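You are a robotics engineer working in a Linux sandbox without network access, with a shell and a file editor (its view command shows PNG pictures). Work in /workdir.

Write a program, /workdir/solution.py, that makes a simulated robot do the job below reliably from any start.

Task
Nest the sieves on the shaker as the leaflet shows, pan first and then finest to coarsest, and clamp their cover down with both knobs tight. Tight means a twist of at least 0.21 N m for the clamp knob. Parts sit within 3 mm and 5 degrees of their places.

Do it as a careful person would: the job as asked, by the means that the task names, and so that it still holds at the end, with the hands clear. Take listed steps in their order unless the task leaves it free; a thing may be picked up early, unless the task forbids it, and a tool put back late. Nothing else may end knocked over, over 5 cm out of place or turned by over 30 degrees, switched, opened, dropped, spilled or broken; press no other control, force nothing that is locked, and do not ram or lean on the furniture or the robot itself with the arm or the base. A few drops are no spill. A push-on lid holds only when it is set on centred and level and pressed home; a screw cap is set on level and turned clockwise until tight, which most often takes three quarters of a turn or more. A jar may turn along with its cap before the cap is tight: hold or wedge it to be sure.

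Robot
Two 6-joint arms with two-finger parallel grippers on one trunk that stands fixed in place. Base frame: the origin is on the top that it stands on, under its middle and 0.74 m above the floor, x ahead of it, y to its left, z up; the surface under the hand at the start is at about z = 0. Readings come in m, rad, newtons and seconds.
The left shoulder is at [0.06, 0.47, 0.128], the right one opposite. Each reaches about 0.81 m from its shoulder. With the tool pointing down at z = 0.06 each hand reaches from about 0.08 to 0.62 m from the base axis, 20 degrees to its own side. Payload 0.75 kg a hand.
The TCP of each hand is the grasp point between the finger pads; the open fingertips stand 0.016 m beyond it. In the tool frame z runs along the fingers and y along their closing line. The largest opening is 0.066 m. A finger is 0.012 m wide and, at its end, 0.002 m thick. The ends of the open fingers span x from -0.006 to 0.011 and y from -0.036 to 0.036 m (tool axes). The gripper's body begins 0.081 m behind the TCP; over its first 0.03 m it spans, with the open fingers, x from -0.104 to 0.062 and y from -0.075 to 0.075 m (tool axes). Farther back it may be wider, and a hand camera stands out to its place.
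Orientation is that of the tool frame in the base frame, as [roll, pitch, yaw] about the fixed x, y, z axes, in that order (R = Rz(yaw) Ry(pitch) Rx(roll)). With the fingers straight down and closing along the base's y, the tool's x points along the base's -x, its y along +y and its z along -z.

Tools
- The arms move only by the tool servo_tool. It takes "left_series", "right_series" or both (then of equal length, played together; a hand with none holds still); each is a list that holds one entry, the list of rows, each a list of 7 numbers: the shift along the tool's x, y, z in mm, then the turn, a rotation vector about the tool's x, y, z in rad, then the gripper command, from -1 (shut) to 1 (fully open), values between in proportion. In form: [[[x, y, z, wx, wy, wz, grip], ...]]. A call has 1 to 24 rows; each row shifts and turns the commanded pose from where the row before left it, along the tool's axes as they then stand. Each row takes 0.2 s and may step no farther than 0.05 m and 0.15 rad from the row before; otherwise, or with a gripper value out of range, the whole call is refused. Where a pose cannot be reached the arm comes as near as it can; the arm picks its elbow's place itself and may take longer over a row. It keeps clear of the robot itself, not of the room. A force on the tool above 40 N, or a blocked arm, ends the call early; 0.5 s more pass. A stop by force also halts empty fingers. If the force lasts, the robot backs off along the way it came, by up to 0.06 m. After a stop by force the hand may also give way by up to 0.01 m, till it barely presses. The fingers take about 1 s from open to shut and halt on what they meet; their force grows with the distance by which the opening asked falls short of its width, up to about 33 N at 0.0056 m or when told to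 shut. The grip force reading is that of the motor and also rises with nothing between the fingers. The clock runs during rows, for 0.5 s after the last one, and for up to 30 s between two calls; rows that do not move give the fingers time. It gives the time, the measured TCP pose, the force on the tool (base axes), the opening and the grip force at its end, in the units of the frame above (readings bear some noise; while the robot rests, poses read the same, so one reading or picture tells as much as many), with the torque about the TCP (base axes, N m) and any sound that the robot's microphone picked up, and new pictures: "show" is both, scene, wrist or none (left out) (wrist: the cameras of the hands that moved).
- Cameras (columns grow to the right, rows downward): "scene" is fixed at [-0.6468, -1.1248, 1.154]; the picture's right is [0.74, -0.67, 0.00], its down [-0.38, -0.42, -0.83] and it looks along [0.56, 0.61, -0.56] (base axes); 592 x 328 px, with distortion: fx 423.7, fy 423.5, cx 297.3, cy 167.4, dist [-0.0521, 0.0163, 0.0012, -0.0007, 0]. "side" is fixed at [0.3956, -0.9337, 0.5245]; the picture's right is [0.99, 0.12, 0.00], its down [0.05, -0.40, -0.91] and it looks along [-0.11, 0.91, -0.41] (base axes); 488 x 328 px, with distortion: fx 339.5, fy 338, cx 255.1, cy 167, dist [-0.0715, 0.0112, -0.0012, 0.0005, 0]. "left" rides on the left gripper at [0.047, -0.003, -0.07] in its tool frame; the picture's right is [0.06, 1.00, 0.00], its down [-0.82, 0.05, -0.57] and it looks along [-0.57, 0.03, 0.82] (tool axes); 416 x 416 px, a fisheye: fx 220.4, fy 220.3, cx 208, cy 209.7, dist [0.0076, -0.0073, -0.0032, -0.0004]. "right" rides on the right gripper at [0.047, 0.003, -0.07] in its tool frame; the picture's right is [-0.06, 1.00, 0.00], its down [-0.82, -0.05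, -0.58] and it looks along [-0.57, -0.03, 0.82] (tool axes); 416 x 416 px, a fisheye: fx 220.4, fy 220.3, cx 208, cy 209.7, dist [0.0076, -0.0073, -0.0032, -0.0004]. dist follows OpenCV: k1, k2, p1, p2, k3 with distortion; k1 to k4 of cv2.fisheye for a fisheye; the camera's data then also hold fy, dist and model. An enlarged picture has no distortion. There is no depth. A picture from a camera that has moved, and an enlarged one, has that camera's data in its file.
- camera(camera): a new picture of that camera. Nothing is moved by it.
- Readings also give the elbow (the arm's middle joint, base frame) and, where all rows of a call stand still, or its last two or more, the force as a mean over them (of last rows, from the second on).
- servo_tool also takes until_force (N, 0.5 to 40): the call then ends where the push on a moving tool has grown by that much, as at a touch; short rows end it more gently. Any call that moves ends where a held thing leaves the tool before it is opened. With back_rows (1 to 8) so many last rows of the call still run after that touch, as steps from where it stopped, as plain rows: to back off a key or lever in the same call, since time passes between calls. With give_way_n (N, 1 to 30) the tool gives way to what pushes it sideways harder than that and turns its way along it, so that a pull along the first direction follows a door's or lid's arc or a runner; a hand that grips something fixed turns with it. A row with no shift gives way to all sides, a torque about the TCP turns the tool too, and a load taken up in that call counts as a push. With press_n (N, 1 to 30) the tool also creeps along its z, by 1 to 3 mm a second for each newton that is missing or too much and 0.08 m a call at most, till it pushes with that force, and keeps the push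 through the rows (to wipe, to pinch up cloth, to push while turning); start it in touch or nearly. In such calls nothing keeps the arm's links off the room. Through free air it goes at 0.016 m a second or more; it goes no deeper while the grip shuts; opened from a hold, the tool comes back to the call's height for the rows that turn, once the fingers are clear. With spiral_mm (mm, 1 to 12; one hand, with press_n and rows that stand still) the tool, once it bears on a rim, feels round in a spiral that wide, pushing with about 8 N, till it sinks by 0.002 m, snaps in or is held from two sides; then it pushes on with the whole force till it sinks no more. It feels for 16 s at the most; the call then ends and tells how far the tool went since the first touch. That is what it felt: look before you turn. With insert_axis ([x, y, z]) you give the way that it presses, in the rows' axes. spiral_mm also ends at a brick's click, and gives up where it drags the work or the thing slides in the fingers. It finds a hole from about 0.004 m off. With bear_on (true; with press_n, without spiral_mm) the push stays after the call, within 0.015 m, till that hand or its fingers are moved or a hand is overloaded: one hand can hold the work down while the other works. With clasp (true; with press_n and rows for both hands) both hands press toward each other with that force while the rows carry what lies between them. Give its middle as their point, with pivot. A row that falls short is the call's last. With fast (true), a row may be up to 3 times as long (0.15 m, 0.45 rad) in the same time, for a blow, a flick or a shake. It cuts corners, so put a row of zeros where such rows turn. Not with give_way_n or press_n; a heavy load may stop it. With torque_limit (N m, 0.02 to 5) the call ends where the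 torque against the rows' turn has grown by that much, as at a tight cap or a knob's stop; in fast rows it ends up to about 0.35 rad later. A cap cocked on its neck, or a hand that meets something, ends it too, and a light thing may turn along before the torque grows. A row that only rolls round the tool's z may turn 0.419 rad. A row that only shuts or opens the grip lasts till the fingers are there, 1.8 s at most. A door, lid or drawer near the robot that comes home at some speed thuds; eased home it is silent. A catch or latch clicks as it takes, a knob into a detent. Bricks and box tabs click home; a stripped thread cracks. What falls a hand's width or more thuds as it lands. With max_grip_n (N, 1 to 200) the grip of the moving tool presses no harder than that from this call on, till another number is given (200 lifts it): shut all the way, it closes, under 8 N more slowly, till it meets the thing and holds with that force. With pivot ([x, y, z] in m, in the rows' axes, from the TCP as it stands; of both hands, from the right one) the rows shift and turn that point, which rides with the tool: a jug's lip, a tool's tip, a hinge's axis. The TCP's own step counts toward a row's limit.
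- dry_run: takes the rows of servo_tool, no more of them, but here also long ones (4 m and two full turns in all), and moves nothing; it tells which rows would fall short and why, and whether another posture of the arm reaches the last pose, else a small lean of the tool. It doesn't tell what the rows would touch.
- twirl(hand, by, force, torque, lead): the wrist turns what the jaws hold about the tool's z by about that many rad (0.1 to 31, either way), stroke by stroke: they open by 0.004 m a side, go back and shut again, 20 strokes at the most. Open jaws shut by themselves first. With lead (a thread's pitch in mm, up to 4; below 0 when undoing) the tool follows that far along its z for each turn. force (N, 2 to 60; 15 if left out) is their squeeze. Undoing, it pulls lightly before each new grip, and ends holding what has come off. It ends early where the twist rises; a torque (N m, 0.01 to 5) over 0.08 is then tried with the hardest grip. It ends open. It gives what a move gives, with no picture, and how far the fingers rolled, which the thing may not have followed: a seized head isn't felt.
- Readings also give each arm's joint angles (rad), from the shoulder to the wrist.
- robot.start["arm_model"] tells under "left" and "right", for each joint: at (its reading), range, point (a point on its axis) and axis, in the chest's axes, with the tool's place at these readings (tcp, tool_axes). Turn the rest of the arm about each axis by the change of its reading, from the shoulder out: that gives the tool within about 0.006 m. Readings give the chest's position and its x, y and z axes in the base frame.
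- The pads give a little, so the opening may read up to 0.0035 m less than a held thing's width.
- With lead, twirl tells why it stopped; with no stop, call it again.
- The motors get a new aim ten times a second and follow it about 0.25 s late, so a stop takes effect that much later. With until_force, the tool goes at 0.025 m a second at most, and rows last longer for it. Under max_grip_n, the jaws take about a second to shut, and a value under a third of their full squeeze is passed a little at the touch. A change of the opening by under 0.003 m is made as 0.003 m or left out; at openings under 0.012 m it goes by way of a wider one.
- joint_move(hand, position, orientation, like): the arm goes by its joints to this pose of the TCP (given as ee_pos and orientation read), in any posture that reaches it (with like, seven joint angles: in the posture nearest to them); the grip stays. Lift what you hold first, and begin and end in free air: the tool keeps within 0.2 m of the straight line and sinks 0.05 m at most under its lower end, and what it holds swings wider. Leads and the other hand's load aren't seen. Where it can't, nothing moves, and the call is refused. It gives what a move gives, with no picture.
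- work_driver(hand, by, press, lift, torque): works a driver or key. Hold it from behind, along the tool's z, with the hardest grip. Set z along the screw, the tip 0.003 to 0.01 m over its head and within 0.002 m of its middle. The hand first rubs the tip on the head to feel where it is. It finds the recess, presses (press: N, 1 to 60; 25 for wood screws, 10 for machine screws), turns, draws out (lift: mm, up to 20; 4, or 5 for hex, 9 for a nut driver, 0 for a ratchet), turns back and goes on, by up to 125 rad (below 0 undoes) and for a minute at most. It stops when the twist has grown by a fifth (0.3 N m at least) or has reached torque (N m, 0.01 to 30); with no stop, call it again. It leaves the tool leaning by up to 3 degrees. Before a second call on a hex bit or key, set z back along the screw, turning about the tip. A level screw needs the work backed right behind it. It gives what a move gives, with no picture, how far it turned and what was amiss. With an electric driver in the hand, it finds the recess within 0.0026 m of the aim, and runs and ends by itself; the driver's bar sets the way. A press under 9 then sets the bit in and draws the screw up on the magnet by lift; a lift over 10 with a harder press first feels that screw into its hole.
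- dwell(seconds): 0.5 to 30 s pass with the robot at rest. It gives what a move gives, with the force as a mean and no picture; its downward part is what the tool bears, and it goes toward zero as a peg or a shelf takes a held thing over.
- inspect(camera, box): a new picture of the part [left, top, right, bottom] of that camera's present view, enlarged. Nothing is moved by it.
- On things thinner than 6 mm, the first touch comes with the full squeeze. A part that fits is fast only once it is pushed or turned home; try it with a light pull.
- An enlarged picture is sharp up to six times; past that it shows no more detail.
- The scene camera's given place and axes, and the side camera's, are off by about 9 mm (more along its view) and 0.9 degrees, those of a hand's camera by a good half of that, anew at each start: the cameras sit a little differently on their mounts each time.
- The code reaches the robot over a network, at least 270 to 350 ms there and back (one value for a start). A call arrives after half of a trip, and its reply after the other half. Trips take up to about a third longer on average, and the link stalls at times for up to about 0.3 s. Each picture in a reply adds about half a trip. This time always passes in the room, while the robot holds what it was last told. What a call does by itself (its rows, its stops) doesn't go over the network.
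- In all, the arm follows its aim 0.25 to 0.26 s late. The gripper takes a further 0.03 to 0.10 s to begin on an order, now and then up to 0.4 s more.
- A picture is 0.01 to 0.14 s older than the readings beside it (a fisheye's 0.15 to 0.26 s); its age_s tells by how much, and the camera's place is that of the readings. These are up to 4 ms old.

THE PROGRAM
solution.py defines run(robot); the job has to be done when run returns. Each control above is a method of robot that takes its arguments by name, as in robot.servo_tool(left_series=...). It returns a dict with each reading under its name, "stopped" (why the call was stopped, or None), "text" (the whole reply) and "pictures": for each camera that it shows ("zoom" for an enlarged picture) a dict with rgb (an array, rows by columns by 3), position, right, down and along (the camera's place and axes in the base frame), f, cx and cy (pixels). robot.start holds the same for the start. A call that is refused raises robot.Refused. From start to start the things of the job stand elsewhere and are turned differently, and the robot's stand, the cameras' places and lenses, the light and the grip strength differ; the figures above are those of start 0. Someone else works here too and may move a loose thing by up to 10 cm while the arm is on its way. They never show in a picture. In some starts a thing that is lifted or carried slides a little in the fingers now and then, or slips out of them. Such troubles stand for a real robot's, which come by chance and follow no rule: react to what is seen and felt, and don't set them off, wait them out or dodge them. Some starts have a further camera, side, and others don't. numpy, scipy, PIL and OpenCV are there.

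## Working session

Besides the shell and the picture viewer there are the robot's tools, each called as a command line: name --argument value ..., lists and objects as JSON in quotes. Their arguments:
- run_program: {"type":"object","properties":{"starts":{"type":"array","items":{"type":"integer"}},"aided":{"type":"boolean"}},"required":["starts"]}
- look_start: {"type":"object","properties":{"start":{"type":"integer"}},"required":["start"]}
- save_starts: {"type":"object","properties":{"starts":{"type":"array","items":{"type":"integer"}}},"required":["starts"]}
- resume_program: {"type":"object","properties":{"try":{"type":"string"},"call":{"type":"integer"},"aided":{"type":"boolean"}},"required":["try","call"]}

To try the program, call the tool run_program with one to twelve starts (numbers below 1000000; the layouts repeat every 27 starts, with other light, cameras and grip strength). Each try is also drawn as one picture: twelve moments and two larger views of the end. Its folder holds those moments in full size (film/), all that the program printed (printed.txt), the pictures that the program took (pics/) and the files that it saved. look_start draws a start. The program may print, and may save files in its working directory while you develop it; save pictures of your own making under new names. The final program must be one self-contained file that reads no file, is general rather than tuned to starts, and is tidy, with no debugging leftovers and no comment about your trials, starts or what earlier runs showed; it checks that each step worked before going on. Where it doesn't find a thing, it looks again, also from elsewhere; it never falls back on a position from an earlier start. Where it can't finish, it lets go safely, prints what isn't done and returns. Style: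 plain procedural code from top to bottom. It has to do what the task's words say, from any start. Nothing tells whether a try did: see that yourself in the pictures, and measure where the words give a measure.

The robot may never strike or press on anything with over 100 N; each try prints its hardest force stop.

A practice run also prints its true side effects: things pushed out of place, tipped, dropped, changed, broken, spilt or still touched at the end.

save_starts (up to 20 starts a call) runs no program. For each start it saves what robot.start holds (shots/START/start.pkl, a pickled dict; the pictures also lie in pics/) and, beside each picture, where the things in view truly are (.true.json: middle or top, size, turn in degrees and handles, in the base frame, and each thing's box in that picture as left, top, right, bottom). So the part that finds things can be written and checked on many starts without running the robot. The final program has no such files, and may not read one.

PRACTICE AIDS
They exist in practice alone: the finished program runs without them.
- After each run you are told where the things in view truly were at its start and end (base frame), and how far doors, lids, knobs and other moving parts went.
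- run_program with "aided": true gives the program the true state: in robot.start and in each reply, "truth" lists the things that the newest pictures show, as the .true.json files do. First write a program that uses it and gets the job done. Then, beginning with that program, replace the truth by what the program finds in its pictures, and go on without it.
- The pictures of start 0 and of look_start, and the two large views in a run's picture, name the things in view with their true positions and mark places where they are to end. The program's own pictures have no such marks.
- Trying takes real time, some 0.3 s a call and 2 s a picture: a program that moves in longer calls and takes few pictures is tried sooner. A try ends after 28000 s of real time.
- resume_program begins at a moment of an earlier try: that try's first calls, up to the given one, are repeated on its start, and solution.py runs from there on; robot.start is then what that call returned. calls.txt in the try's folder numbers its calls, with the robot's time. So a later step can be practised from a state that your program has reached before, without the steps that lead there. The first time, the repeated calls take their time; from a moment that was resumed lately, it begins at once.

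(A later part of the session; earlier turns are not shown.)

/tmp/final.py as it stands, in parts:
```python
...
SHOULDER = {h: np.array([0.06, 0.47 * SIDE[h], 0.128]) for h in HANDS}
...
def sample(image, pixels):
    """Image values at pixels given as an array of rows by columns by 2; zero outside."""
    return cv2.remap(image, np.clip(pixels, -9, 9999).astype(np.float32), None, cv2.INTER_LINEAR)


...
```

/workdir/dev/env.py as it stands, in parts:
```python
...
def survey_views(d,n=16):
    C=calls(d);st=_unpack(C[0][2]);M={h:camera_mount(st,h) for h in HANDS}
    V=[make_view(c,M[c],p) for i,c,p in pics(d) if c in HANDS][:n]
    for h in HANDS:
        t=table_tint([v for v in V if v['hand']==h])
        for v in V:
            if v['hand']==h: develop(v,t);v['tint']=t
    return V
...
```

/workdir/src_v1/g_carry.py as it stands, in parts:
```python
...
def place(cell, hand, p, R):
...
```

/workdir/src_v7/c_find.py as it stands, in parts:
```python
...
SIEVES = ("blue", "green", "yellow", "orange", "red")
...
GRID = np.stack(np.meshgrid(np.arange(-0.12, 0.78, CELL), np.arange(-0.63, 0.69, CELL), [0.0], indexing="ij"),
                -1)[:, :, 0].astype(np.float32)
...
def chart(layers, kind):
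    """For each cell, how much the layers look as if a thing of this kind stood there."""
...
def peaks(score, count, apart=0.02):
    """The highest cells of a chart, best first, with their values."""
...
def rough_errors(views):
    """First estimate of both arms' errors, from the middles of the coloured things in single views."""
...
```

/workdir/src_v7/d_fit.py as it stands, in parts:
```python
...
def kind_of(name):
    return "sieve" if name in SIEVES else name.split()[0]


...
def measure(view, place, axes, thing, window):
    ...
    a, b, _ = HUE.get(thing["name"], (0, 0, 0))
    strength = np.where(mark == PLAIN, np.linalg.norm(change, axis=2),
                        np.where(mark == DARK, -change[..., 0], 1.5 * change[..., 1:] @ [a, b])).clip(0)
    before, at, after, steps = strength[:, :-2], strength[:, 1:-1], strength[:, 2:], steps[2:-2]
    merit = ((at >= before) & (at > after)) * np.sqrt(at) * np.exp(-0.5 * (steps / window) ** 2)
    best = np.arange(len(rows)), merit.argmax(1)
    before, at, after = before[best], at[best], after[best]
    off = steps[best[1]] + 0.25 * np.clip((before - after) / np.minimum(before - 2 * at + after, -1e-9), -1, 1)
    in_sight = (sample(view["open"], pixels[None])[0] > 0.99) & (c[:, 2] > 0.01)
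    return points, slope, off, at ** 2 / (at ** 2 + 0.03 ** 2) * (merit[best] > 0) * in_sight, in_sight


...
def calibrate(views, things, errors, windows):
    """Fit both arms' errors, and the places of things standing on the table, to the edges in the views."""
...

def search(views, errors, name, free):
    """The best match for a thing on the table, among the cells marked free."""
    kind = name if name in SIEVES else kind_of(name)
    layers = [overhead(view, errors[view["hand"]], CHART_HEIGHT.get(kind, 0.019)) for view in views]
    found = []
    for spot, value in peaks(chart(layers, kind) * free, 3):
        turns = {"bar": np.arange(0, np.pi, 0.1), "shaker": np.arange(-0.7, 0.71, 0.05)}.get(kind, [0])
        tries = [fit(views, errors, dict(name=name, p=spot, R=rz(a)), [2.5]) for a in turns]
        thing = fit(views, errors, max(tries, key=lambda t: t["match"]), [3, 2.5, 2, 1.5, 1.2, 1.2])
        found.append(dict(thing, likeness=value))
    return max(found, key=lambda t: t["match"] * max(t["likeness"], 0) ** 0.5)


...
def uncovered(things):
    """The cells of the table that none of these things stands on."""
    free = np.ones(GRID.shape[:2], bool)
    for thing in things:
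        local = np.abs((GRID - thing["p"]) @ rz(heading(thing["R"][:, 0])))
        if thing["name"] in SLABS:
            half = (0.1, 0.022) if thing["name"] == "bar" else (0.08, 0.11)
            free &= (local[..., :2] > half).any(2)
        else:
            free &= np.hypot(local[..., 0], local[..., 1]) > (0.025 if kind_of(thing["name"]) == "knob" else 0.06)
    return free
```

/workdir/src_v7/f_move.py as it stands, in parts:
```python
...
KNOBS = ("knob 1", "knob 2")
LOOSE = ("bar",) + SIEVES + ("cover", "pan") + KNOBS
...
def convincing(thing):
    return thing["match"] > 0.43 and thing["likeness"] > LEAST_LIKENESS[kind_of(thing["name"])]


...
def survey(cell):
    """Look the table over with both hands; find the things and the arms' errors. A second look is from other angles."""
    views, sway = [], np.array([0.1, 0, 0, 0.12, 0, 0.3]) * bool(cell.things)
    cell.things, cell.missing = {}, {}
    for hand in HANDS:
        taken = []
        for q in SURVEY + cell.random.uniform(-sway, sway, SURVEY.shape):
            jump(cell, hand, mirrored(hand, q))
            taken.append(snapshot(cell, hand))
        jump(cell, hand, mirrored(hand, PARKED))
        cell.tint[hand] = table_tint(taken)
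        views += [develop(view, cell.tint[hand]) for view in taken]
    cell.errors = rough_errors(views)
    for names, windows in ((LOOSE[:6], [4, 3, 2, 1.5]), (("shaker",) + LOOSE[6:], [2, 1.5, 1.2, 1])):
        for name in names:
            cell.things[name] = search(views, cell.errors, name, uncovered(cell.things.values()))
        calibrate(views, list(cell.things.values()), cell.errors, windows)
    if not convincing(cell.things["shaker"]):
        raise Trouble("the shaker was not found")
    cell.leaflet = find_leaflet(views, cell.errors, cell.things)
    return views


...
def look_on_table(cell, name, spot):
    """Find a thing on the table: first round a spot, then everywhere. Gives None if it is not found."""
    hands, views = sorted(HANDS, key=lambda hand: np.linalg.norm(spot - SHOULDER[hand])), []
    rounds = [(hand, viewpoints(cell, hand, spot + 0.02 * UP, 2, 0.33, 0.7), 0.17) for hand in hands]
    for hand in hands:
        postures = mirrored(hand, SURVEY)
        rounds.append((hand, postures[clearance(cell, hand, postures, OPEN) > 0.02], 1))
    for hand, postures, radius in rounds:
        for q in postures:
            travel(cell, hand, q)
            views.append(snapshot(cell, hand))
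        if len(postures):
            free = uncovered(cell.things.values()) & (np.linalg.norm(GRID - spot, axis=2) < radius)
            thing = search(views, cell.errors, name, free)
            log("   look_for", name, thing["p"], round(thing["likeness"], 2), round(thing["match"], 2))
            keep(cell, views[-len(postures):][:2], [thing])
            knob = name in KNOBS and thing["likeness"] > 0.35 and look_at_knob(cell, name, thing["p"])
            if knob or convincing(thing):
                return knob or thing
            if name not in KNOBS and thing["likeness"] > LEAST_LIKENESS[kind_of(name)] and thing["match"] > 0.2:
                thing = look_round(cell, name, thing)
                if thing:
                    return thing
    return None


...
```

```bash
cd /workdir && cat src/c_find.py src/e_room.py && cat dev/t69.py dev/rec.py dev/full.py final.py b.sh
```

```text
# ---------------------------------------------------------------- finding things

SIEVES = ("blue", "green", "yellow", "orange", "red")
CELL = 0.003
GRID = np.stack(np.meshgrid(np.arange(-0.12, 0.78, CELL), np.arange(-0.63, 0.69, CELL), [0.0], indexing="ij"),
                -1)[:, :, 0].astype(np.float32)
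KERNEL_X, KERNEL_Y = np.mgrid[-40:41, -40:41] * CELL
KERNEL_R = np.hypot(KERNEL_X, KERNEL_Y)


def overhead(view, errors, z):
    """A view mapped onto the level plane at height z, and how well it shows each cell."""
    place, axes = eye(view, errors)
    ray = GRID + (z * UP - place).astype(np.float32)
    pixels = lens(view, ray @ axes.astype(np.float32))
    far = np.linalg.norm(ray, axis=2)
    good = np.clip((0.75 - far) / 0.15, 0, 1) * np.clip((-ray[..., 2] / far - 0.3) / 0.15, 0, 1)
    return sample(view["F"], pixels), sample(view["open"], pixels) * good


def hue_match(F, name):
    a, b, floor = HUE[name]
    toward, aside = F[..., 1] * a + F[..., 2] * b, np.abs(F[..., 1] * b - F[..., 2] * a)
    return np.clip(((toward - (2.6 if name in ("orange", "red") else 1) * aside) / (F[..., 0] + 0.2) - floor) / 0.15, 0, 1)


def edge_directions(F):
    """Edge directions as unit vectors of the doubled angle, shortened where the edge is faint."""
    gx, gy = cv2.Sobel(F, -1, 0, 1) / 8, cv2.Sobel(F, -1, 1, 0) / 8
    return np.dstack([(gx * gx - gy * gy).sum(2), 2 * (gx * gy).sum(2)]) / ((gx * gx + gy * gy).sum(2) + 4e-4)[..., None]


def blend(layers, channel):
    total = sum(np.atleast_3d(channel(F)) * weight[..., None] for F, weight in layers)
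    return np.squeeze(total / (sum(weight for _, weight in layers) + 0.2)[..., None]).astype(np.float32)


def mean_over(image, region, weights=1.0):
    return cv2.filter2D(image, -1, (region * weights / region.sum()).astype(np.float32), borderType=cv2.BORDER_CONSTANT)


def band(inner, outer):
    return (KERNEL_R >= inner) & (KERNEL_R < outer)


def circle_match(layers, radius):
    directions, a = blend(layers, edge_directions), 2 * np.arctan2(KERNEL_Y, KERNEL_X)
    ring = band(radius - 0.004, radius + 0.004)
    return mean_over(directions[..., 0], ring, np.cos(a)) + mean_over(directions[..., 1], ring, np.sin(a))


def darkness(F):
    return np.clip((0.5 - F[..., 0] - np.hypot(F[..., 1], F[..., 2]) / 2) / 0.2, 0, 1)


def chart(layers, kind):
    """For each cell, how much the layers look as if a thing of this kind stood there."""
    if kind in SIEVES:
        image = blend(layers, lambda F: hue_match(F, kind))
        halves = [mean_over(image, band(0.042, 0.056) & half) for half in
                  (KERNEL_X > 0, KERNEL_X < 0, KERNEL_Y > 0, KERNEL_Y < 0)]
        return (np.mean(halves, 0) + np.min(halves, 0)) / 2 - mean_over(image, band(0, 0.03) | band(0.068, 0.078))
    if kind == "bar":
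        image, best = blend(layers, lambda F: hue_match(F, kind)), 0
        for a in np.arange(0, np.pi, np.pi / 16):
            along = np.abs(KERNEL_X * np.cos(a) + KERNEL_Y * np.sin(a))
            across = np.abs(KERNEL_Y * np.cos(a) - KERNEL_X * np.sin(a))
            inside = (along < 0.096) & (across < 0.018)
            around = (along < 0.118) & (across < 0.04) & ~inside
            best = np.maximum(best, mean_over(image, inside | around, np.where(inside, 2.7, -1.3)))
        return best
    if kind == "knob":
        image = blend(layers, darkness)
        return mean_over(image, band(0, 0.015)) - mean_over(image, band(0.023, 0.035))
    if kind == "shaker":
        return circle_match(layers, 0.0505)
    knob = np.clip(mean_over(blend(layers, darkness), band(0, 0.01)) / 0.4, 0, 1)
    return circle_match(layers, 0.0495) * (knob if kind == "cover" else 1 - knob)


CHART_HEIGHT = {"bar": 0.008, "cover": 0.008, "knob": 0.014, "pan": 0.029, "shaker": 0.071}


def peaks(score, count, apart=0.02):
    """The highest cells of a chart, best first, with their values."""
    found, score = [], score.copy()
    for _ in range(count):
        cell = np.unravel_index(score.argmax(), score.shape)
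        found.append((GRID[cell].astype(float), score[cell]))
        score[np.linalg.norm(GRID - GRID[cell], axis=2) < apart] = -1
    return found


def sightings(views, layers, name):
    """Where single views show the middle of a coloured thing, as far as they agree: the place, and each view's pixel."""
    found = [(view, *peaks(chart([layer], name), 1)[0]) for view, layer in zip(views, layers)]
    found = [entry for entry in found if entry[2] > (0.5 if name == "bar" else 0.12)]
    support = [sum(value ** 2 for _, b, value in found if np.linalg.norm(a - b) < 0.07) for _, a, _ in found]
    middle, pixels = found[np.argmax(support)][1] if found else np.zeros(3), []
    for view, spot, _ in found:
        place, axes = eye(view, np.zeros(ERRORS))
        if np.linalg.norm(spot - middle) < 0.12:
            pixels.append((view, lens(view, (spot + 0.018 * UP - place) @ axes)))
    return middle[:2], pixels


def rough_errors(views):
    """First estimate of both arms' errors, from the middles of the coloured things in single views."""
    names, layers = SIEVES + ("bar",), [overhead(view, np.zeros(ERRORS), 0.018) for view in views]
    spots, marks = zip(*[sightings(views, layers, name) for name in names])

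    def misfit(x, softening):
        errors, middles = x[:2 * ERRORS].reshape(2, -1), x[2 * ERRORS:].reshape(-1, 2)
        out = list(errors / ERROR_SPREAD * 0.5)
        for name, middle, pixels in zip(names, middles, marks):
            for view, pixel in pixels:
                place, axes = eye(view, errors[HANDS.index(view["hand"])])
                off = (lens(view, (np.append(middle, 0.008 if name == "bar" else 0.018) - place) @ axes) - pixel) / 3
                out.append(off / (1 + off @ off) ** softening)
        return np.concatenate(out)

    x = np.concatenate([np.zeros(2 * ERRORS), *spots])
    for softening in (0.25, 0.4):
        x = least_squares(misfit, x, x_scale=0.02, max_nfev=25, args=(softening,)).x
    return dict(zip(HANDS, x[:2 * ERRORS].reshape(2, -1)))


# ---------------------------------------------------------------- keeping clear

OPEN = 0.066
PARKED = np.array([0.0, -0.4, 1.75, 0, 1.6, 0])
# Spheres that cover the hand, in mm: x, y, z in the tool frame and radius. A finger's y counts from its pad.
FINGER = np.array([(2, 2, 11, 5.5)] + [(1.5 + side * x, y, z, r) for x, y, z, r in (
    (4.5, 5, 2, 6.5), (7, 8, -9, 9), (10, 11, -24, 12.5), (14, 13, -42, 15), (10, 15, -62, 17)) for side in (1, -1)]) / 1000
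PALM = np.array([(x, y, -85, 18) for x in (-10, 10) for y in (-58, -35, -12, 12, 35, 58)]
                + [(50, 0, -79, 15), (-98, -9, -113, 25), (-98, 9, -113, 25), (-66, 0, -120, 26), (-14, 0, -114, 33),
                   (0, 0, -150, 44), (0, 0, -175, 42), (0, 0, -200, 45)]) / 1000
# Those that cover the forearm: how far from the elbow, how far along the wrist's pitch axis, and radius.
ARM = np.array([(along, 0, 52) for along in (0, 45, 90, 125, 160)]
               + [(along, side, 35) for along in (200, 230, 260) for side in (-27, 27)]) / 1000
# Upright blocks that cover each thing, in mm: x, y, half length, half width, rounding, top.
BLOCKS = {"sieve": [(0, 0, 0, 0, 51, 30)], "pan": [(0, 0, 0, 0, 51, 30)], "knob": [(0, 0, 0, 0, 15, 21)],
          "cover": [(0, 0, 0, 0, 51, 9), (0, 0, 0, 0, 9, 29)], "bar": [(0, 0, 96, 18, 0, 12)],
          "shaker": [(0, 0, 80, 110, 0, 49), (0, 0, 62, 94, 0, 65), (0, 0, 0, 0, 54, 73),
                     (0, 80, 0, 0, 4, 240), (0, -80, 0, 0, 4, 240)]}


def load_spheres(name):
    """Spheres that cover a carried thing, in its own axes."""
    a = np.arange(16) * np.pi / 8
    if name == "bar":
        return np.array([(x, y, 0.006, 0.009) for x in np.linspace(-0.088, 0.088, 12) for y in (-0.01, 0.01)])
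    if kind_of(name) == "knob":
        return np.array([(0, 0, 0.012, 0.015)])
    return np.stack([0.043 * np.cos(a), 0.043 * np.sin(a), 0 * a + 0.009, 0 * a + 0.009], 1)


def body(root, q, opening, load=None):
    """Middles and radii of spheres that cover hand, load and forearm; the fingertips' come first."""
    finger = FINGER + [0, opening / 2, 0, 0]
    spheres = [np.hstack([finger, finger * [1, -1, 1, 1]]).reshape(-1, 4), PALM]
    if load:
        own = load_spheres(load["name"])
        spheres.append(np.hstack([own[:, :3] @ load["R"].T + load["p"], own[:, 3:]]))
    spheres = np.vstack(spheres)
    elbow, wrist, R = chain(root, q)
    middles = (wrist + R[..., 2] * HAND)[..., None, :] + spheres[:, :3] @ np.swapaxes(R, -1, -2)
    axes = np.stack([unit(wrist - elbow), (R @ rz(-q[..., 5]))[..., 1]], -2)
    return np.concatenate([middles, elbow[..., None, :] + ARM[:, :2] @ axes], -2), np.append(spheres[:, 3], ARM[:, 2])


def obstacles(cell, skip=(), floor=0.0):
    """The room and the things in it as blocks: x, y, heading, half length, half width, rounding, top, slant."""
    x, y, _ = cell.things["shaker"]["p"]
    table, post = (0, 0, 0, 2, 2, 0, floor, 0), (0, 0, 0, 0, 0, 0.055, 1, 0)
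    walls = [(x + 0.85, 0, 0, 0.5, 2, 0, 1, 0), (0, y + 1.15, 0, 2, 0.5, 0, 1, 0)]
    mounts = [(*shoulder[:2], 0, 0, 0, 0.102, 0.26, 0) for shoulder in SHOULDER.values()]
    blocks = [table, post, *walls, *mounts, (*cell.leaflet + [0.15, 0.25], 0, 0.15, 0.25, 0, 0.27, 0.72)]
    for name, thing in cell.things.items():
        if name not in skip:
            for dx, dy, length, width, rounding, top in np.array(BLOCKS[kind_of(name)]) / 1000:
                middle = thing["p"] + thing["R"] @ [dx, dy, 0]
                blocks.append((*middle[:2], heading(thing["R"][:, 0]), length, width, rounding, thing["p"][2] + top, 0))
    return np.array(blocks)


def distance(blocks, points):
    """Distance from each point to the nearest block, up to 0.15 m; below zero inside it."""
    px, py, pz = np.ascontiguousarray(points.reshape(-1, 3).T)
    nearest = np.full(len(px), 0.15)
    for x, y, turn, length, width, rounding, top, slant in blocks:
        reach = np.hypot(length, width) + rounding + 0.15 + slant * top
        near = np.flatnonzero((pz - top < nearest) & (np.abs(px - x) < reach) & (np.abs(py - y) < reach))
        dx, dy, above = px[near] - x - slant * pz[near], py[near] - y, pz[near] - top
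        a = (np.abs(dx * np.cos(turn) + dy * np.sin(turn)) - length) / np.hypot(1, slant)
        b = np.abs(dy * np.cos(turn) - dx * np.sin(turn)) - width
        nearest[near] = np.minimum(nearest[near], outside(outside(a, b) - rounding, above))
    return nearest.reshape(points.shape[:-1])


def outside(a, b):
    """The distance from a corner, given the distances from its two faces."""
    return np.where((a > 0) & (b > 0), np.sqrt(a * a + b * b), np.maximum(a, b))


def other(hand):
    return HANDS[1 - HANDS.index(hand)]


def root_of(cell, hand):
    return true_root(hand, cell.errors[hand])


def posture(cell, hand, p, R):
    """The true joint angles that bring the tool to a pose."""
    return inverse(root_of(cell, hand), p, R)


def joints(cell, hand):
    """The true joint angles."""
    return cell.arm[hand].q + cell.errors[hand][:6]


def tool(cell, hand):
    """The true pose of the tool."""
    return forward(root_of(cell, hand), joints(cell, hand))


def clearance(cell, hand, q, opening, load=None, grasping=None):
    """The free gap round the arm at these true joint angles; below zero also where a joint is out of range.

    On its way the arm keeps above the height of the loose things; grasping a thing, its fingertips may go low."""
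    middles, radii = body(root_of(cell, hand), q, opening, load)
    if grasping:
        middles[..., :10, 2] += 0.02
    gaps = distance(obstacles(cell, [grasping], 0 if grasping else 0.03), middles) - radii
    theirs = body(AS_READ[other(hand)], mirrored(other(hand), PARKED), OPEN)[0]
    low, high = theirs.min(0) - 0.08, theirs.max(0) + 0.08
    apart = np.maximum(low - middles, middles - high).max(-1) - radii
    in_range = slack(hand, q - cell.errors[hand][:6]) > min(0.008, slack(hand, cell.arm[hand].q) - 0.005)
    return np.where(in_range, np.minimum(gaps - cell.caution * (radii > 0.03), apart).min(-1), -1)


def between(a, b, step):
    return np.linspace(a, b, int(np.ceil(np.abs(b - a).max() / step)) + 1)


def route(cell, ends, samples, to_joints, gap, toll):
    """The cheapest chain of free straight legs from one end to the other by way of some samples, as joint angles."""
    at_ends = gap(to_joints(ends)) - 0.002
    if at_ends.min() < -0.5:
        raise Trouble("out of reach")

    def spare(states):
        """The gap beyond the one that is needed, which is smaller near a cramped end."""
        away = np.linalg.norm(states[:, None] - ends, axis=2)
        return gap(to_joints(states)) - (at_ends + 0.15 * (away - 0.02).clip(0)).min(1).clip(None, 0.015)

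    nodes = [ends, samples[spare(samples) > 0.01][:250]]
    for end in ends[at_ends < 0.015]:
        near = end + cell.random.normal(size=(400, len(end))) * cell.random.uniform(0.015, 0.06, (400, 1))
        nodes.append(near[spare(near) > 0.004][:40])
    nodes = np.vstack(nodes)
    cost = np.linalg.norm(nodes[:, None] - nodes, axis=2) * (toll(nodes)[:, None] + toll(nodes)) + 0.03
    legs = {}
    for _ in range(1500):
        total, previous = dijkstra(cost, indices=1, return_predecessors=True)
        if not np.isfinite(total[0]):
            break
        order = [0]
        while order[-1] != 1:
            order.append(previous[order[-1]])
        pairs = list(zip(order, order[1:]))
        for i, j in sorted(set(pairs) - set(legs), key=min):
            states = between(nodes[i], nodes[j], 0.006)
            legs[i, j] = to_joints(states)
            if (spare(states) < 0).any() or np.abs(np.diff(legs[i, j], axis=0)).max(initial=0) > 0.15:
                cost[i, j] = cost[j, i] = np.inf
                break
        else:
            return [legs[pair] for pair in pairs]
    raise Trouble("no free path")


JOINT_REACH = np.array([0.5, 0.5, 0.4, 0.2, 0.2, 0.12])


def moving_gap(cell, hand, q):
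    """The free gap round the arm on its way, with its load or with open fingers."""
    arm = cell.arm[hand]
    return clearance(cell, hand, q, arm.width if arm.load else OPEN, arm.load)


def free_route(cell, hand, goal):
    """A path by the joints to these true angles."""
    ends = np.array([joints(cell, hand), goal])
    samples = ends[0] + cell.random.random((900, 1)) * (ends[1] - ends[0])
    samples += cell.random.normal(size=(900, 6)) * [0.3, 0.25, 0.3, 0.4, 0.35, 0.4] + [0, -0.15, 0, 0, 0, 0]
    return route(cell, ends * JOINT_REACH, samples * JOINT_REACH, lambda s: s / JOINT_REACH,
                 lambda q: moving_gap(cell, hand, q), lambda s: np.ones(len(s)))


def level_route(cell, hand, p, R):
    """A low path on which the load stays level, to this tool pose."""
    here, turned = tool(cell, hand)
    change = posture(cell, hand, p, R) - joints(cell, hand)
    turn = change[0] - change[5] + wrap(heading(R[:, 1]) - heading(turned[:, 1]) - change[0] + change[5])
    ends = np.array([[*here, 0], [*p, 0.1 * turn]])
    samples = ends[0] + cell.random.random((1500, 1)) * (ends[1] - ends[0])
    samples += cell.random.normal(size=(1500, 4)) * [0.09, 0.09, 0.06, 0.04]
    return route(cell, ends, samples, lambda s: posture(cell, hand, s[:, :3], rz(s[:, 3] / 0.1 - turn) @ R),
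                 lambda q: moving_gap(cell, hand, q), lambda s: 0.3 + 6 * s[:, 2].clip(0))


exec(open('/workdir/dev/env.py').read())
if os.environ.get('OLD'): exec(open('/workdir/src_v6/c_find.py').read())
for d in sys.argv[1:]:
    try: views=survey_views(d,int(os.environ.get('SKIP',0))+16)[-16:]
    except Exception as e: print(d,e);continue
    if len(views)<16: continue
    errors=rough_errors(views);rough=dict(errors);things={}
    for names, windows in ((LOOSE[:6], [4, 3, 2, 1.5]), (("shaker",) + LOOSE[6:], [2, 1.5, 1.2, 1])):
        for name in names:
            things[name] = search(views, errors, name, uncovered(things.values()))
        calibrate(views, list(things.values()), errors, windows)
    px=[]
    for v in views:
        a,b=eye(v,rough[v['hand']]),eye(v,errors[v['hand']])
        for t in things.values():
            if shows(v,*b,t): px.append(np.linalg.norm(lens(v,(t['p']-a[0])@a[1])-lens(v,(t['p']-b[0])@b[1])))
    print(d[8:],'px %.1f %.1f'%(np.median(px),np.percentile(px,95)),'prior %.1f'%max(np.abs(errors[h]/ERROR_SPREAD).max() for h in HANDS),'min match %.2f'%min(t['match'] for t in things.values()),'sha %.2f/%.2f'%(things['shaker']['likeness'],things['shaker']['match']),[n for n,t in things.items() if not convincing(t)],flush=True)

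# ---- dev only
import pickle, os, sys, time
np.set_printoptions(precision=4, suppress=True, linewidth=200)
LOG=open("log.txt","a") if os.path.exists(".link") else sys.stdout
def log(*a): print(*a,file=LOG,flush=True)
def _pack(r):
    r=dict(r);r.pop("text",None);r["pictures"]={k:dict(v,rgb=cv2.imencode(".png",v["rgb"])[1]) for k,v in (r.get("pictures") or {}).items()};return r
def _unpack(r):
    r=dict(r);r["pictures"]={k:dict(v,rgb=cv2.imdecode(v["rgb"],1)) for k,v in r["pictures"].items()};return r
class Rec:
    def __init__(s,robot):
        s.robot=robot;s.start=robot.start;s.Refused=robot.Refused;s.f=open("calls.pkl","wb");s.n=0;s.put("start",{},robot.start)
    def put(s,n,k,r): pickle.dump((n,k,r if isinstance(r,str) else _pack(r)),s.f);s.f.flush();s.last=r
    def __getattr__(s,n):
        def call(**k):
            s.n+=1
            try: r=getattr(s.robot,n)(**k)
            except s.Refused as e: s.put(n,k,str(e));log("REFUSED",n,e);raise
            s.put(n,k,r)
            for l in (r.get('text') or '').split('\n'):
                if any(w in l for w in ('sound','thud','crack','click','heard')): log('SOUND call',s.n,l[:200])
            if r.get("stopped"): log("call",s.n,"stopped:",r["stopped"])
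            return r
        return call
def calls(d):
    f=open(d+"/calls.pkl","rb");o=[]
    while True:
        try: o.append(pickle.load(f))
        except EOFError: return o
class End(BaseException): pass
class Replay:
    class Refused(Exception): pass
    def __init__(s,d): s.c=calls(d);s.start=_unpack(s.c[0][2]);s.n=0;s.last=s.start
    def __getattr__(s,n):
        def call(**k):
            s.n+=1
            if s.n>=len(s.c) or s.c[s.n][0]!=n: raise End(s.n,n)
            if isinstance(s.c[s.n][2],str): raise s.Refused(s.c[s.n][2])
            s.last=_unpack(s.c[s.n][2]);return s.last
        return call
def save(cell,tag):
    d=dict(vars(cell));r=d.pop('robot');d['views']=[{k:v for k,v in w.items() if k not in('F','open')} for w in d.get('views',[])]
    pickle.dump(d,open(f'cell_{tag}.pkl','wb'));log('SAVED',tag,'call',r.n+getattr(cell,'n0',0),'clock',r.last.get('clock'))
def restore(path,robot,dev=False):
    cell=SimpleNamespace(**pickle.load(open(path,'rb')));cell.robot=robot
    cell.caution=getattr(cell,'caution',0.0);cell.errors={h:np.append(e,np.zeros(ERRORS-len(e))) for h,e in cell.errors.items()}
    if dev:
        for v in cell.views: develop(v,cell.tint[v['hand']])
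    return cell
def drawn(view,errors,things,k=2,w=1.5):
    im=cv2.resize(view['rgb'],None,fx=k,fy=k,interpolation=cv2.INTER_CUBIC).copy();place,axes=eye(view,errors[view['hand']])
    for t in things:
        if not shows(view,place,axes,t): continue
        ww=window_for(view,w);P,_,off,clear,ins=measure(view,place,axes,t,ww)
        for u,o,c,i in zip(lens(view,(P-place)@axes),off,clear,ins):
            if i: cv2.circle(im,tuple(np.int32(np.clip(((u+0.5)*k-0.5)*16,-1e6,1e6))),20,(0,255,255) if c>0.3 and abs(o)<ww else (255,0,255),-1,cv2.LINE_AA,4)
    return im
KEPT=[0]
def keep(cell,views,things):
    for v in views:
        KEPT[0]+=1;cv2.imwrite(f'k{KEPT[0]:03d}_{things[0]["name"].replace(" ","")}.jpg',drawn(v,cell.errors,things)[...,::-1])
        pickle.dump(({k:x for k,x in v.items() if k not in('F','open')},things,dict(cell.errors),cell.tint),open(f'k{KEPT[0]:03d}.pkl','wb'))
    t=[(x['name'][-5:],x['centre'],x.get('tilt')) for x in cell.robot.last.get('truth') or [] if x['centre'][2]>0.02 and 'leaf' not in x['name']]
    log('      k',KEPT[0],'call',cell.robot.n,t[-1:] if t else '',DEBUG.pop('settle',''))
DEBUG={}
def truth_of(cell):
    return [(x['name'][-4:],round(x['centre'][2]*1e3),x['yaw'],x.get('tilt')) for x in cell.robot.last.get('truth') or [] if ('knob' in x['name'] or 'bar' in x['name']) and x['centre'][2]>0.1]
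def run(robot):
    work(new_cell(Rec(robot)))
# builds the tidy solution.py from src/
import ast,glob,re,sys
s=''.join(open(f).read() for f in sorted(glob.glob('/workdir/src/*.py')))
def swap(a,b):
    global s
    assert s.count(a)==1,(a,s.count(a));s=s.replace(a,b)
swap('        if not level: log("   not level")\n','')
swap('cell.arm[way.hand].opening, before, seen = 0, 0, []','cell.arm[way.hand].opening, before = 0, 0')
swap('            seen.append((round(float(torque), 2), cell.arm[way.hand].width))\n','')
swap('def work(cell, first=0):\n    for k, (title, step, arguments) in list(enumerate(STEPS))[first:]:','def run(robot):\n    cell = new_cell(robot)\n    for k, (_, step, arguments) in enumerate(STEPS):')
lines=s.split('\n');drop=set()
for n in ast.walk(ast.parse(s)):
    if isinstance(n,ast.stmt) and re.match(r'(log|keep|save)\(|DEBUG',lines[n.lineno-1].strip()):
        drop|=set(range(n.lineno-1,n.end_lineno))
s='\n'.join(l for i,l in enumerate(lines) if i not in drop).rstrip()+'\n'
for w in ('log(','keep(','DEBUG','truth','robot.n','save('): assert w not in s,w
open(sys.argv[1] if len(sys.argv)>1 else '/workdir/solution.py','w').write(s)
compile(s,'solution.py','exec');print(len(s.split('\n')),'lines; longest',max(map(len,s.split('\n'))))
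#!/bin/bash
cd /workdir; cat src/*.py dev/rec.py dev/$1.py > solution.py; python -m py_compile solution.py
```

```bash
cd /workdir && cat dev/env.py src/b_pic.py && head -60 runs/043_start78/log.txt && ls runs/043_start78 | head -80
```

```text
import glob,sys
for f in sorted(glob.glob('/workdir/src/*.py')): exec(compile(open(f).read(),f,'exec'))
exec(open('/workdir/dev/rec.py').read())
sys.path.insert(0,'/workdir/dev');from sheet import sheet
def pics(d):
    o=[]
    for i,(n,k,r) in enumerate(calls(d)):
        if isinstance(r,str) or n=='start': continue
        for c,v in _unpack(r)['pictures'].items(): o.append((i,c,v))
    return o
TRUE=['pan','blue','green','yellow','orange','red','cover','bar','knob1','knob2']
def survey_views(d,n=16):
    C=calls(d);st=_unpack(C[0][2]);M={h:camera_mount(st,h) for h in HANDS}
    V=[make_view(c,M[c],p) for i,c,p in pics(d) if c in HANDS][:n]
    for h in HANDS:
        t=table_tint([v for v in V if v['hand']==h])
        for v in V:
            if v['hand']==h: develop(v,t);v['tint']=t
    return V
def truth(d):
    out={}
    for n,k,r in calls(d):
        if isinstance(r,str): continue
        t=r.get('truth')
        if t and len(t)>=10 and 'pan' in t[0]['name'] and 'knob' in t[9]['name']: out={a:(np.array(b['centre']),b['yaw']) for a,b in zip(TRUE,t)}
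    return out
def aims(d,cell=None):
    cmd={h:forward(h,cell.arm[h].aim) for h in HANDS} if cell else {};o=[]
    for i,(n,k,r) in enumerate(calls(d)):
        if isinstance(r,str): continue
        if n=='joint_move': cmd[k['hand']]=np.array(k['position']),Rotation.from_euler('xyz',k['orientation']).as_matrix()
        for h in HANDS:
            if n=='servo_tool' and h+'_series' in k:
                p,R=cmd[h]
                for row in k[h+'_series'][0]: p=p+R@np.array(row[:3])/1e3;R=R@rot(row[3:6])
                cmd[h]=p,R;o.append((i,h,len(k[h+'_series'][0]),inverse(h,p,R),inverse(h,*read_pose(r,h))))
                if r['stopped']: cmd[h]=read_pose(r,h)
            elif n=='dwell' and o and o[-1][1]==h: o.append((i,h,0,inverse(h,*cmd[h]),inverse(h,*read_pose(r,h))))
    return o
# ---------------------------------------------------------------- pictures

# Direction of each colour in the plane (red - green, blue - green), and the least saturation that counts.
HUE = {"blue": (-0.32, 0.95, 0.24), "green": (-0.92, -0.39, 0.04), "yellow": (0.2, -0.98, 0.12),
       "orange": (0.8, -0.6, 0.04), "red": (1.0, -0.03, 0.05), "bar": (-0.32, 0.95, 0.4)}


def camera_axes(picture):
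    U, _, V = np.linalg.svd(np.array([picture["right"], picture["down"], picture["along"]]).T)
    return U @ V


def read_pose(reply, hand):
    turn = Rotation.from_euler("xyz", reply[hand + "_orientation"])
    return np.array(reply[hand + "_ee_pos"]), turn.as_matrix()


def camera_mount(start, hand):
    """The given place and axes of a hand's camera in its tool frame."""
    p, R = read_pose(start, hand)
    picture = start["pictures"][hand]
    return R.T @ (picture["position"] - p), R.T @ camera_axes(picture)


def make_view(hand, mount, picture):
    """A picture together with the joint readings at which it was taken."""
    R = camera_axes(picture) @ mount[1].T
    return dict(picture, hand=hand, mount=mount, wide=picture.get("model") == "fisheye",
                q=inverse(AS_READ[hand], picture["position"] - R @ mount[0], R))


# The likely errors of an arm: six joint offsets, shift and turn of its camera, shift and lean of its root.
ERROR_SPREAD = np.array([0.05] * 6 + [0.006] * 3 + [0.009] * 3 + [0.002] * 3 + [0.0035] * 2)
ERRORS = len(ERROR_SPREAD)


def true_root(hand, errors):
    return SHOULDER[hand] + errors[12:15], rot([*errors[15:], 0])


def eye(view, errors):
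    """True place and axes of a view's camera."""
    p, R = forward(true_root(view["hand"], errors), view["q"] + errors[:6])
    return p + R @ (view["mount"][0] + errors[6:9]), R @ rot(errors[9:12]) @ view["mount"][1]


def lens(view, c):
    """Pixels of points given in the camera's axes."""
    if view["wide"]:
        r = np.hypot(c[..., 0], c[..., 1]) + 1e-12
        a = np.arctan2(r, c[..., 2])
        xy = c[..., :2] * (a * np.polyval([*view["dist"][::-1], 1], np.minimum(a * a, 1.7)) / r)[..., None]
    else:
        xy = c[..., :2] / np.maximum(c[..., 2:], 1e-3)
    return xy * [view["f"], view.get("fy", view["f"])] + [view["cx"], view["cy"]]


def sample(image, pixels):
    """Image values at pixels given as an array of rows by columns by 2; zero outside."""
    return cv2.remap(image, np.clip(pixels, -9, 9999).astype(np.float32), None, cv2.INTER_LINEAR)


def table_tint(views):
    """The colour of the table top, which fills most of these views."""
    rgb = np.concatenate([v["rgb"][30:160:3, 90:330:3].reshape(-1, 3) for v in views]).astype(np.float32) + 1
    rgb = rgb[rgb.mean(1) > 0.7 * np.median(rgb.mean(1))]
    return np.median(rgb / rgb.mean(1, keepdims=True), 0)


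def develop(view, tint):
    """Add brightness and two colour channels, and a mask of what the dark robot does not cover."""
    rgb = cv2.GaussianBlur(view["rgb"].astype(np.float32), (0, 0), 0.6) / tint
    grey = rgb.mean(2)
    level = np.percentile(grey, 75)
    scale = 0.7 * cv2.GaussianBlur(grey, (0, 0), 25) + 0.4 * level + 3
    view["F"] = np.dstack([grey, rgb[..., 0] - rgb[..., 1], rgb[..., 2] - rgb[..., 1]]) / scale[..., None]
    dark = (cv2.GaussianBlur(rgb, (0, 0), 1).max(2) < 0.45 * level) & (np.ptp(rgb, axis=2) < 0.2 * level)
    dark = cv2.morphologyEx(dark.astype(np.uint8), cv2.MORPH_OPEN, np.ones((5, 5), np.uint8))
    labels = cv2.connectedComponents(dark)[1]
    border = np.concatenate([labels[0], labels[-1], labels[:, 0], labels[:, -1]])
    robot = np.isin(labels, border[border > 0]).astype(np.uint8)
    robot[[0, -1]] = robot[:, [0, -1]] = 1
    view["open"] = 1 - cv2.dilate(robot, np.ones((7, 7), np.uint8)).astype(np.float32)
    return view


survey bar [ 0.496  -0.1879] 0.78 0.67
survey blue [0.2806 0.4017] 0.25 0.53
survey green [ 0.2113 -0.0034] 0.46 0.79
survey yellow [0.4296 0.234 ] 0.38 0.69
survey orange [ 0.3431 -0.4164] 0.29 0.85
survey red [0.2605 0.1605] 0.44 0.83
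survey cover [0.4736 0.3945] 0.51 0.65
survey pan [ 0.4876 -0.4   ] 0.76 0.79
survey knob 1 [ 0.4196 -0.1154] 0.79 0.69
survey knob 2 [-0.0485  0.0074] 0.47 0.41
   look_for knob 2 [0.4061 0.174  0.    ] 0.47 0.27
      k 2 call 109  
   rests [0.19, 0.2, 0.24, 0.15]
   rest knob 2 [0.4099 0.1863 0.0156] 90.0 0.24
      k 6 call 128  
   look_for knob 2 [ 0.531   0.0722 -0.    ] 0.41 0.44
      k 8 call 153  
   rests [0.37, 0.31, 0.36, 0.45]
   rest knob 2 [0.533  0.072  0.0212] 180.0 0.45
      k 12 call 169  
TROUBLE the knob 2 was not found call 169
survey bar [ 0.4962 -0.1887] 0.77 0.58
survey blue [0.2808 0.4018] 0.26 0.53
survey green [ 0.2115 -0.0036] 0.46 0.78
survey yellow [0.43   0.2338] 0.37 0.66
survey orange [ 0.3433 -0.4168] 0.27 0.82
survey red [0.2609 0.1603] 0.42 0.81
survey cover [0.4741 0.3947] 0.5 0.65
survey pan [ 0.4875 -0.4004] 0.75 0.75
survey knob 1 [ 0.4195 -0.1157] 0.7 0.57
survey knob 2 [-0.0548 -0.4254] 0.52 0.44
SAVED 0 call 251 clock None
SAVED 1 call 251 clock None
pan right merit 0.0266 tilt 40.0 stop None call 251
   hover pan [ 0.6  0.3 -0.6] 0.76 110
      k 13 call 255  
   load [-1.5  1.   2.2] turn [-1.7  0.1 -0.8] 0.77 45 width 0.0038
      k 14 call 261  [0.4, 0.4]
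   load [1.4 0.3 0.1] turn [-0.2 -0.1  0.1] 0.79 44 width 0.0038
      k 15 call 265  
   below [0.1 0.1 0.1] 0.62 74 mouth [0.1 0.1 0.1] inward [-0.1 -0.  -0. ]
   above [-0.1 -0.1 12.1]
   load [ 0.5  0.  -0.1] turn [-0.  -0.2  0.1] 0.8 44 width 0.0038
      k 16 call 269  [0.2]
   down [-0.8  0.3  1.5] lean 0.2 [ 1.1 -0.4  1.7]
   centred [-0.7  0.3  0.2]
   placed pan [-0.8 -0.   0.3] lean 0.1 0.83 107
      k 17 call 275  [1.0]
SAVED 2 call 275 clock None
blue left merit 0.0262 tilt 0.0 stop None call 275
   hover blue [0.6 0.2 0.5] 0.83 109
      k 18 call 279  
   load [ 1.6  1.  -0.2] turn [ 1.1  1.3 -0.5] 0.71 56 width 0.0022
      k 19 call 286  [0.5, 1.2, 0.7]
   load [ 1.2  1.6 -0.2] turn [-0.2  0.4 -2.5] 0.71 67 width 0.0022
      k 20 call 290  
   below [-0.5  0.2 -0.1] 0.64 13 mouth [-1.3  0.2 -0.1] inward [ 1.1 -0.1  0. ]
   above [-1.1  0.7 11.9]
   load [-0.  -0.1  0.8] turn [-0.4 -0.1 -0.8] 0.72 66 width 0.0022
      k 21 call 300  [1.9, 1.3, 1.4, 2.3, 2.9, 2.8]
calls.pkl
calls.txt
cell_0.pkl
cell_1.pkl
cell_2.pkl
cell_3.pkl
cell_4.pkl
cell_5.pkl
cell_6.pkl
cell_7.pkl
cell_8.pkl
cell_9.pkl
film
film.png
k001.pkl
k001_knob2.jpg
k002.pkl
k002_knob2.jpg
k003.pkl
k003_tumbled.jpg
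k004.pkl
k004_tumbled.jpg
k005.pkl
k005_tumbled.jpg
k006.pkl
k006_tumbled.jpg
k007.pkl
k007_knob2.jpg
k008.pkl
k008_knob2.jpg
k009.pkl
k009_tumbled.jpg
k010.pkl
k010_tumbled.jpg
k011.pkl
k011_tumbled.jpg
k012.pkl
k012_tumbled.jpg
k013.pkl
k013_pan.jpg
k014.pkl
k014_pan.jpg
k015.pkl
k015_pan.jpg
k016.pkl
k016_pan.jpg
k017.pkl
k017_pan.jpg
k018.pkl
k018_blue.jpg
k019.pkl
k019_blue.jpg
k020.pkl
k020_blue.jpg
k021.pkl
k021_blue.jpg
k022.pkl
k022_blue.jpg
k023.pkl
k023_green.jpg
k024.pkl
k024_green.jpg
k025.pkl
k025_green.jpg
k026.pkl
k026_green.jpg
k027.pkl
k027_green.jpg
k028.pkl
k028_yellow.jpg
k029.pkl
k029_yellow.jpg
k030.pkl
k030_yellow.jpg
k031.pkl
k031_yellow.jpg
k032.pkl
k032_yellow.jpg
k033.pkl
k033_orange.jpg
```

```bash
cd /workdir && cat dev/ks.py && python dev/ks.py runs/043_start78 4 440 5 6 7 8 9 10 11 12
```

```text
# contact sheet of kept pictures: dir cols size ids...  (r prefix = raw)
import sys,glob,cv2,pickle
sys.path.insert(0,'/workdir/dev');from sheet import sheet
d=sys.argv[1];ims=[]
for a in sys.argv[4:]:
    if a[0]=='r': ims.append(pickle.load(open(f'{d}/k{int(a[1:]):03d}.pkl','rb'))[0]['rgb'])
    else: ims.append(cv2.imread(glob.glob(f'{d}/k{int(a):03d}_*.*g')[0])[...,::-1])
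sheet(ims,'/workdir/v/a.png',int(sys.argv[2]),int(sys.argv[3]),sys.argv[4:])
```

View /workdir/v/a.png

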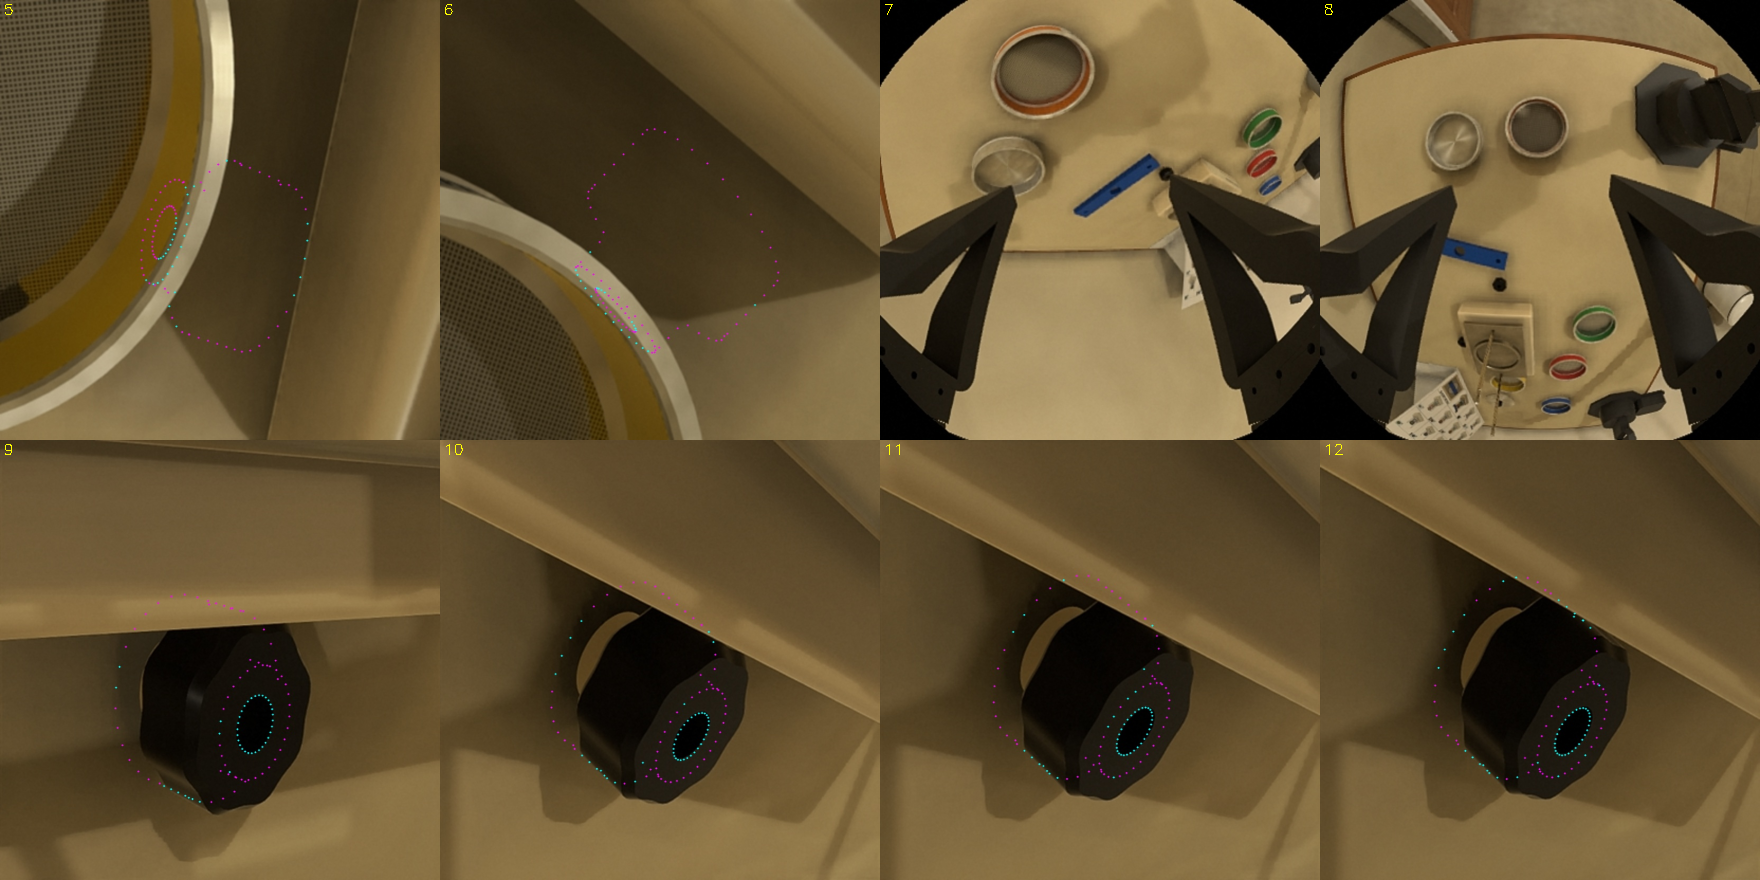

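```bash
cd /workdir && cp -r src src_v8 && python - <<'E'
import re
def sub(f,a,b):
    s=open(f).read();assert s.count(a)==1,(f,a,s.count(a));open(f,'w').write(s.replace(a,b))
sub('src/c_find.py','''def overhead(view, errors, z):''','''def screened(view, place, points):
    """Which of these points near the table the shaker hides, in a view that knows where it stands."""
    shaker, hidden = view.get("shaker"), np.zeros(points.shape[:-1], bool)
    for *half, z in ((0.08, 0.11, 0.032), (0.08, 0.11, 0.049), (0.062, 0.094, 0.065)) if shaker else ():
        crossing = points + (place - points) * ((z - points[..., 2:]) / (place[2] - points[..., 2:]))
        hidden |= (np.abs((crossing - shaker["p"]) @ shaker["R"][:, :2]) < half).all(-1)
    return hidden


def overhead(view, errors, z):''')
sub('src/c_find.py','''    return sample(view["F"], pixels), sample(view["open"], pixels) * good''','''    return sample(view["F"], pixels), sample(view["open"], pixels) * good * ~screened(view, place, place + ray)''')
sub('src/d_fit.py','''& (c[:, 2] > 0.01)
''','''& (c[:, 2] > 0.01) & ~screened(view, place, points)
''')
sub('src/d_fit.py','''def search(views, errors, name, free):
    """The best match for a thing on the table, among the cells marked free."""
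    kind = name if name in SIEVES else kind_of(name)
''','''def search(views, errors, name, things, region=True):
    """The best match for a thing on a region of the table, apart from the things that are known."""
    kind, views = name if name in SIEVES else kind_of(name), [dict(view, shaker=things.get("shaker")) for view in views]
''')
sub('src/d_fit.py','peaks(chart(layers, kind) * free, 3)','peaks(chart(layers, kind) * uncovered(things.values()) * region, 3)')
sub('src/d_fit.py','''    """The cells of the table that none of these things stands on."""
    free = np.ones(GRID.shape[:2], bool)
''','''    """The cells of the table that neither the robot nor one of these things stands on."""
    free = np.linalg.norm(GRID, axis=2) > 0.07
    for shoulder in SHOULDER.values():
        free &= np.linalg.norm((GRID - shoulder)[..., :2], axis=2) > 0.13
''')
sub('src/f_move.py','search(views, cell.errors, name, uncovered(cell.things.values()))','search(views, cell.errors, name, cell.things)')
sub('src/f_move.py','''            free = uncovered(cell.things.values()) & (np.linalg.norm(GRID - spot, axis=2) < radius)
            thing = search(views, cell.errors, name, free)
''','''            thing = search(views, cell.errors, name, cell.things, np.linalg.norm(GRID - spot, axis=2) < radius)
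''')
E
cat > dev/t80.py <<'E'
# offline survey: per-thing likeness/match and error against the saved cell
exec(open('/workdir/dev/env.py').read())
from multiprocessing import Pool
def one(a):
    d,skip=a
    try: views=survey_views(d,skip+16)[-16:]
    except Exception as e: return
    if len(views)<16: return
    errors=rough_errors(views);things={}
    for names, windows in ((LOOSE[:6], [4, 3, 2, 1.5]), (("shaker",) + LOOSE[6:], [2, 1.5, 1.2, 1])):
        for name in names:
            things[name] = search(views, errors, name, things)
        calibrate(views, list(things.values()), errors, windows)
    third=search(views,errors,'knob 3',things)
    pickle.dump((errors,things),open(f'/tmp/sv_{d[5:]}_{skip}.pkl','wb'))
    return d[5:]+' '+' '.join('%s %.2f/%.2f'%(n[:2]+n[-1],t['likeness'],t['match']) for n,t in things.items() if n in('cover','pan')+KNOBS)+' k2 at %s | false %.2f/%.2f at %s'%(things['knob 2']['p'][:2].round(3),third['likeness'],third['match'],third['p'][:2].round(3))+' '+str([n for n,t in things.items() if not convincing(t)])
if __name__=='__main__':
    cv2.setNumThreads(1)
    with Pool(os.cpu_count()) as P:
        for r in P.imap(one,[(d,0) for d in sys.argv[1:]]):
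            if r: print(r,flush=True)
E
nproc; time OMP_NUM_THREADS=1 OPENBLAS_NUM_THREADS=1 python dev/t80.py runs/043_start78 runs/036_start51 runs/031_start24 runs/029_start24
```

```text
2
043_start78 cor 0.51/0.65 pan 0.76/0.75 kn1 0.73/0.84 kn2 0.80/0.80 k2 at [ 0.42  -0.115] | false 0.49/0.30 at [0.405 0.174] []
036_start51 cor 0.43/0.64 pan 0.73/0.73 kn1 0.75/0.86 kn2 0.83/0.74 k2 at [ 0.419 -0.115] | false 0.28/0.30 at [0.596 0.674] []
031_start24 cor 0.45/0.68 pan 0.74/0.74 kn1 0.86/0.78 kn2 0.74/0.84 k2 at [0.531 0.071] | false 0.37/0.30 at [0.407 0.173] []
029_start24 cor 0.42/0.67 pan 0.74/0.70 kn1 0.73/0.85 kn2 0.85/0.78 k2 at [ 0.42  -0.117] | false 0.37/0.29 at [0.407 0.173] []
real	0m33.347s
user	1m4.722s
sys	0m0.747s
```

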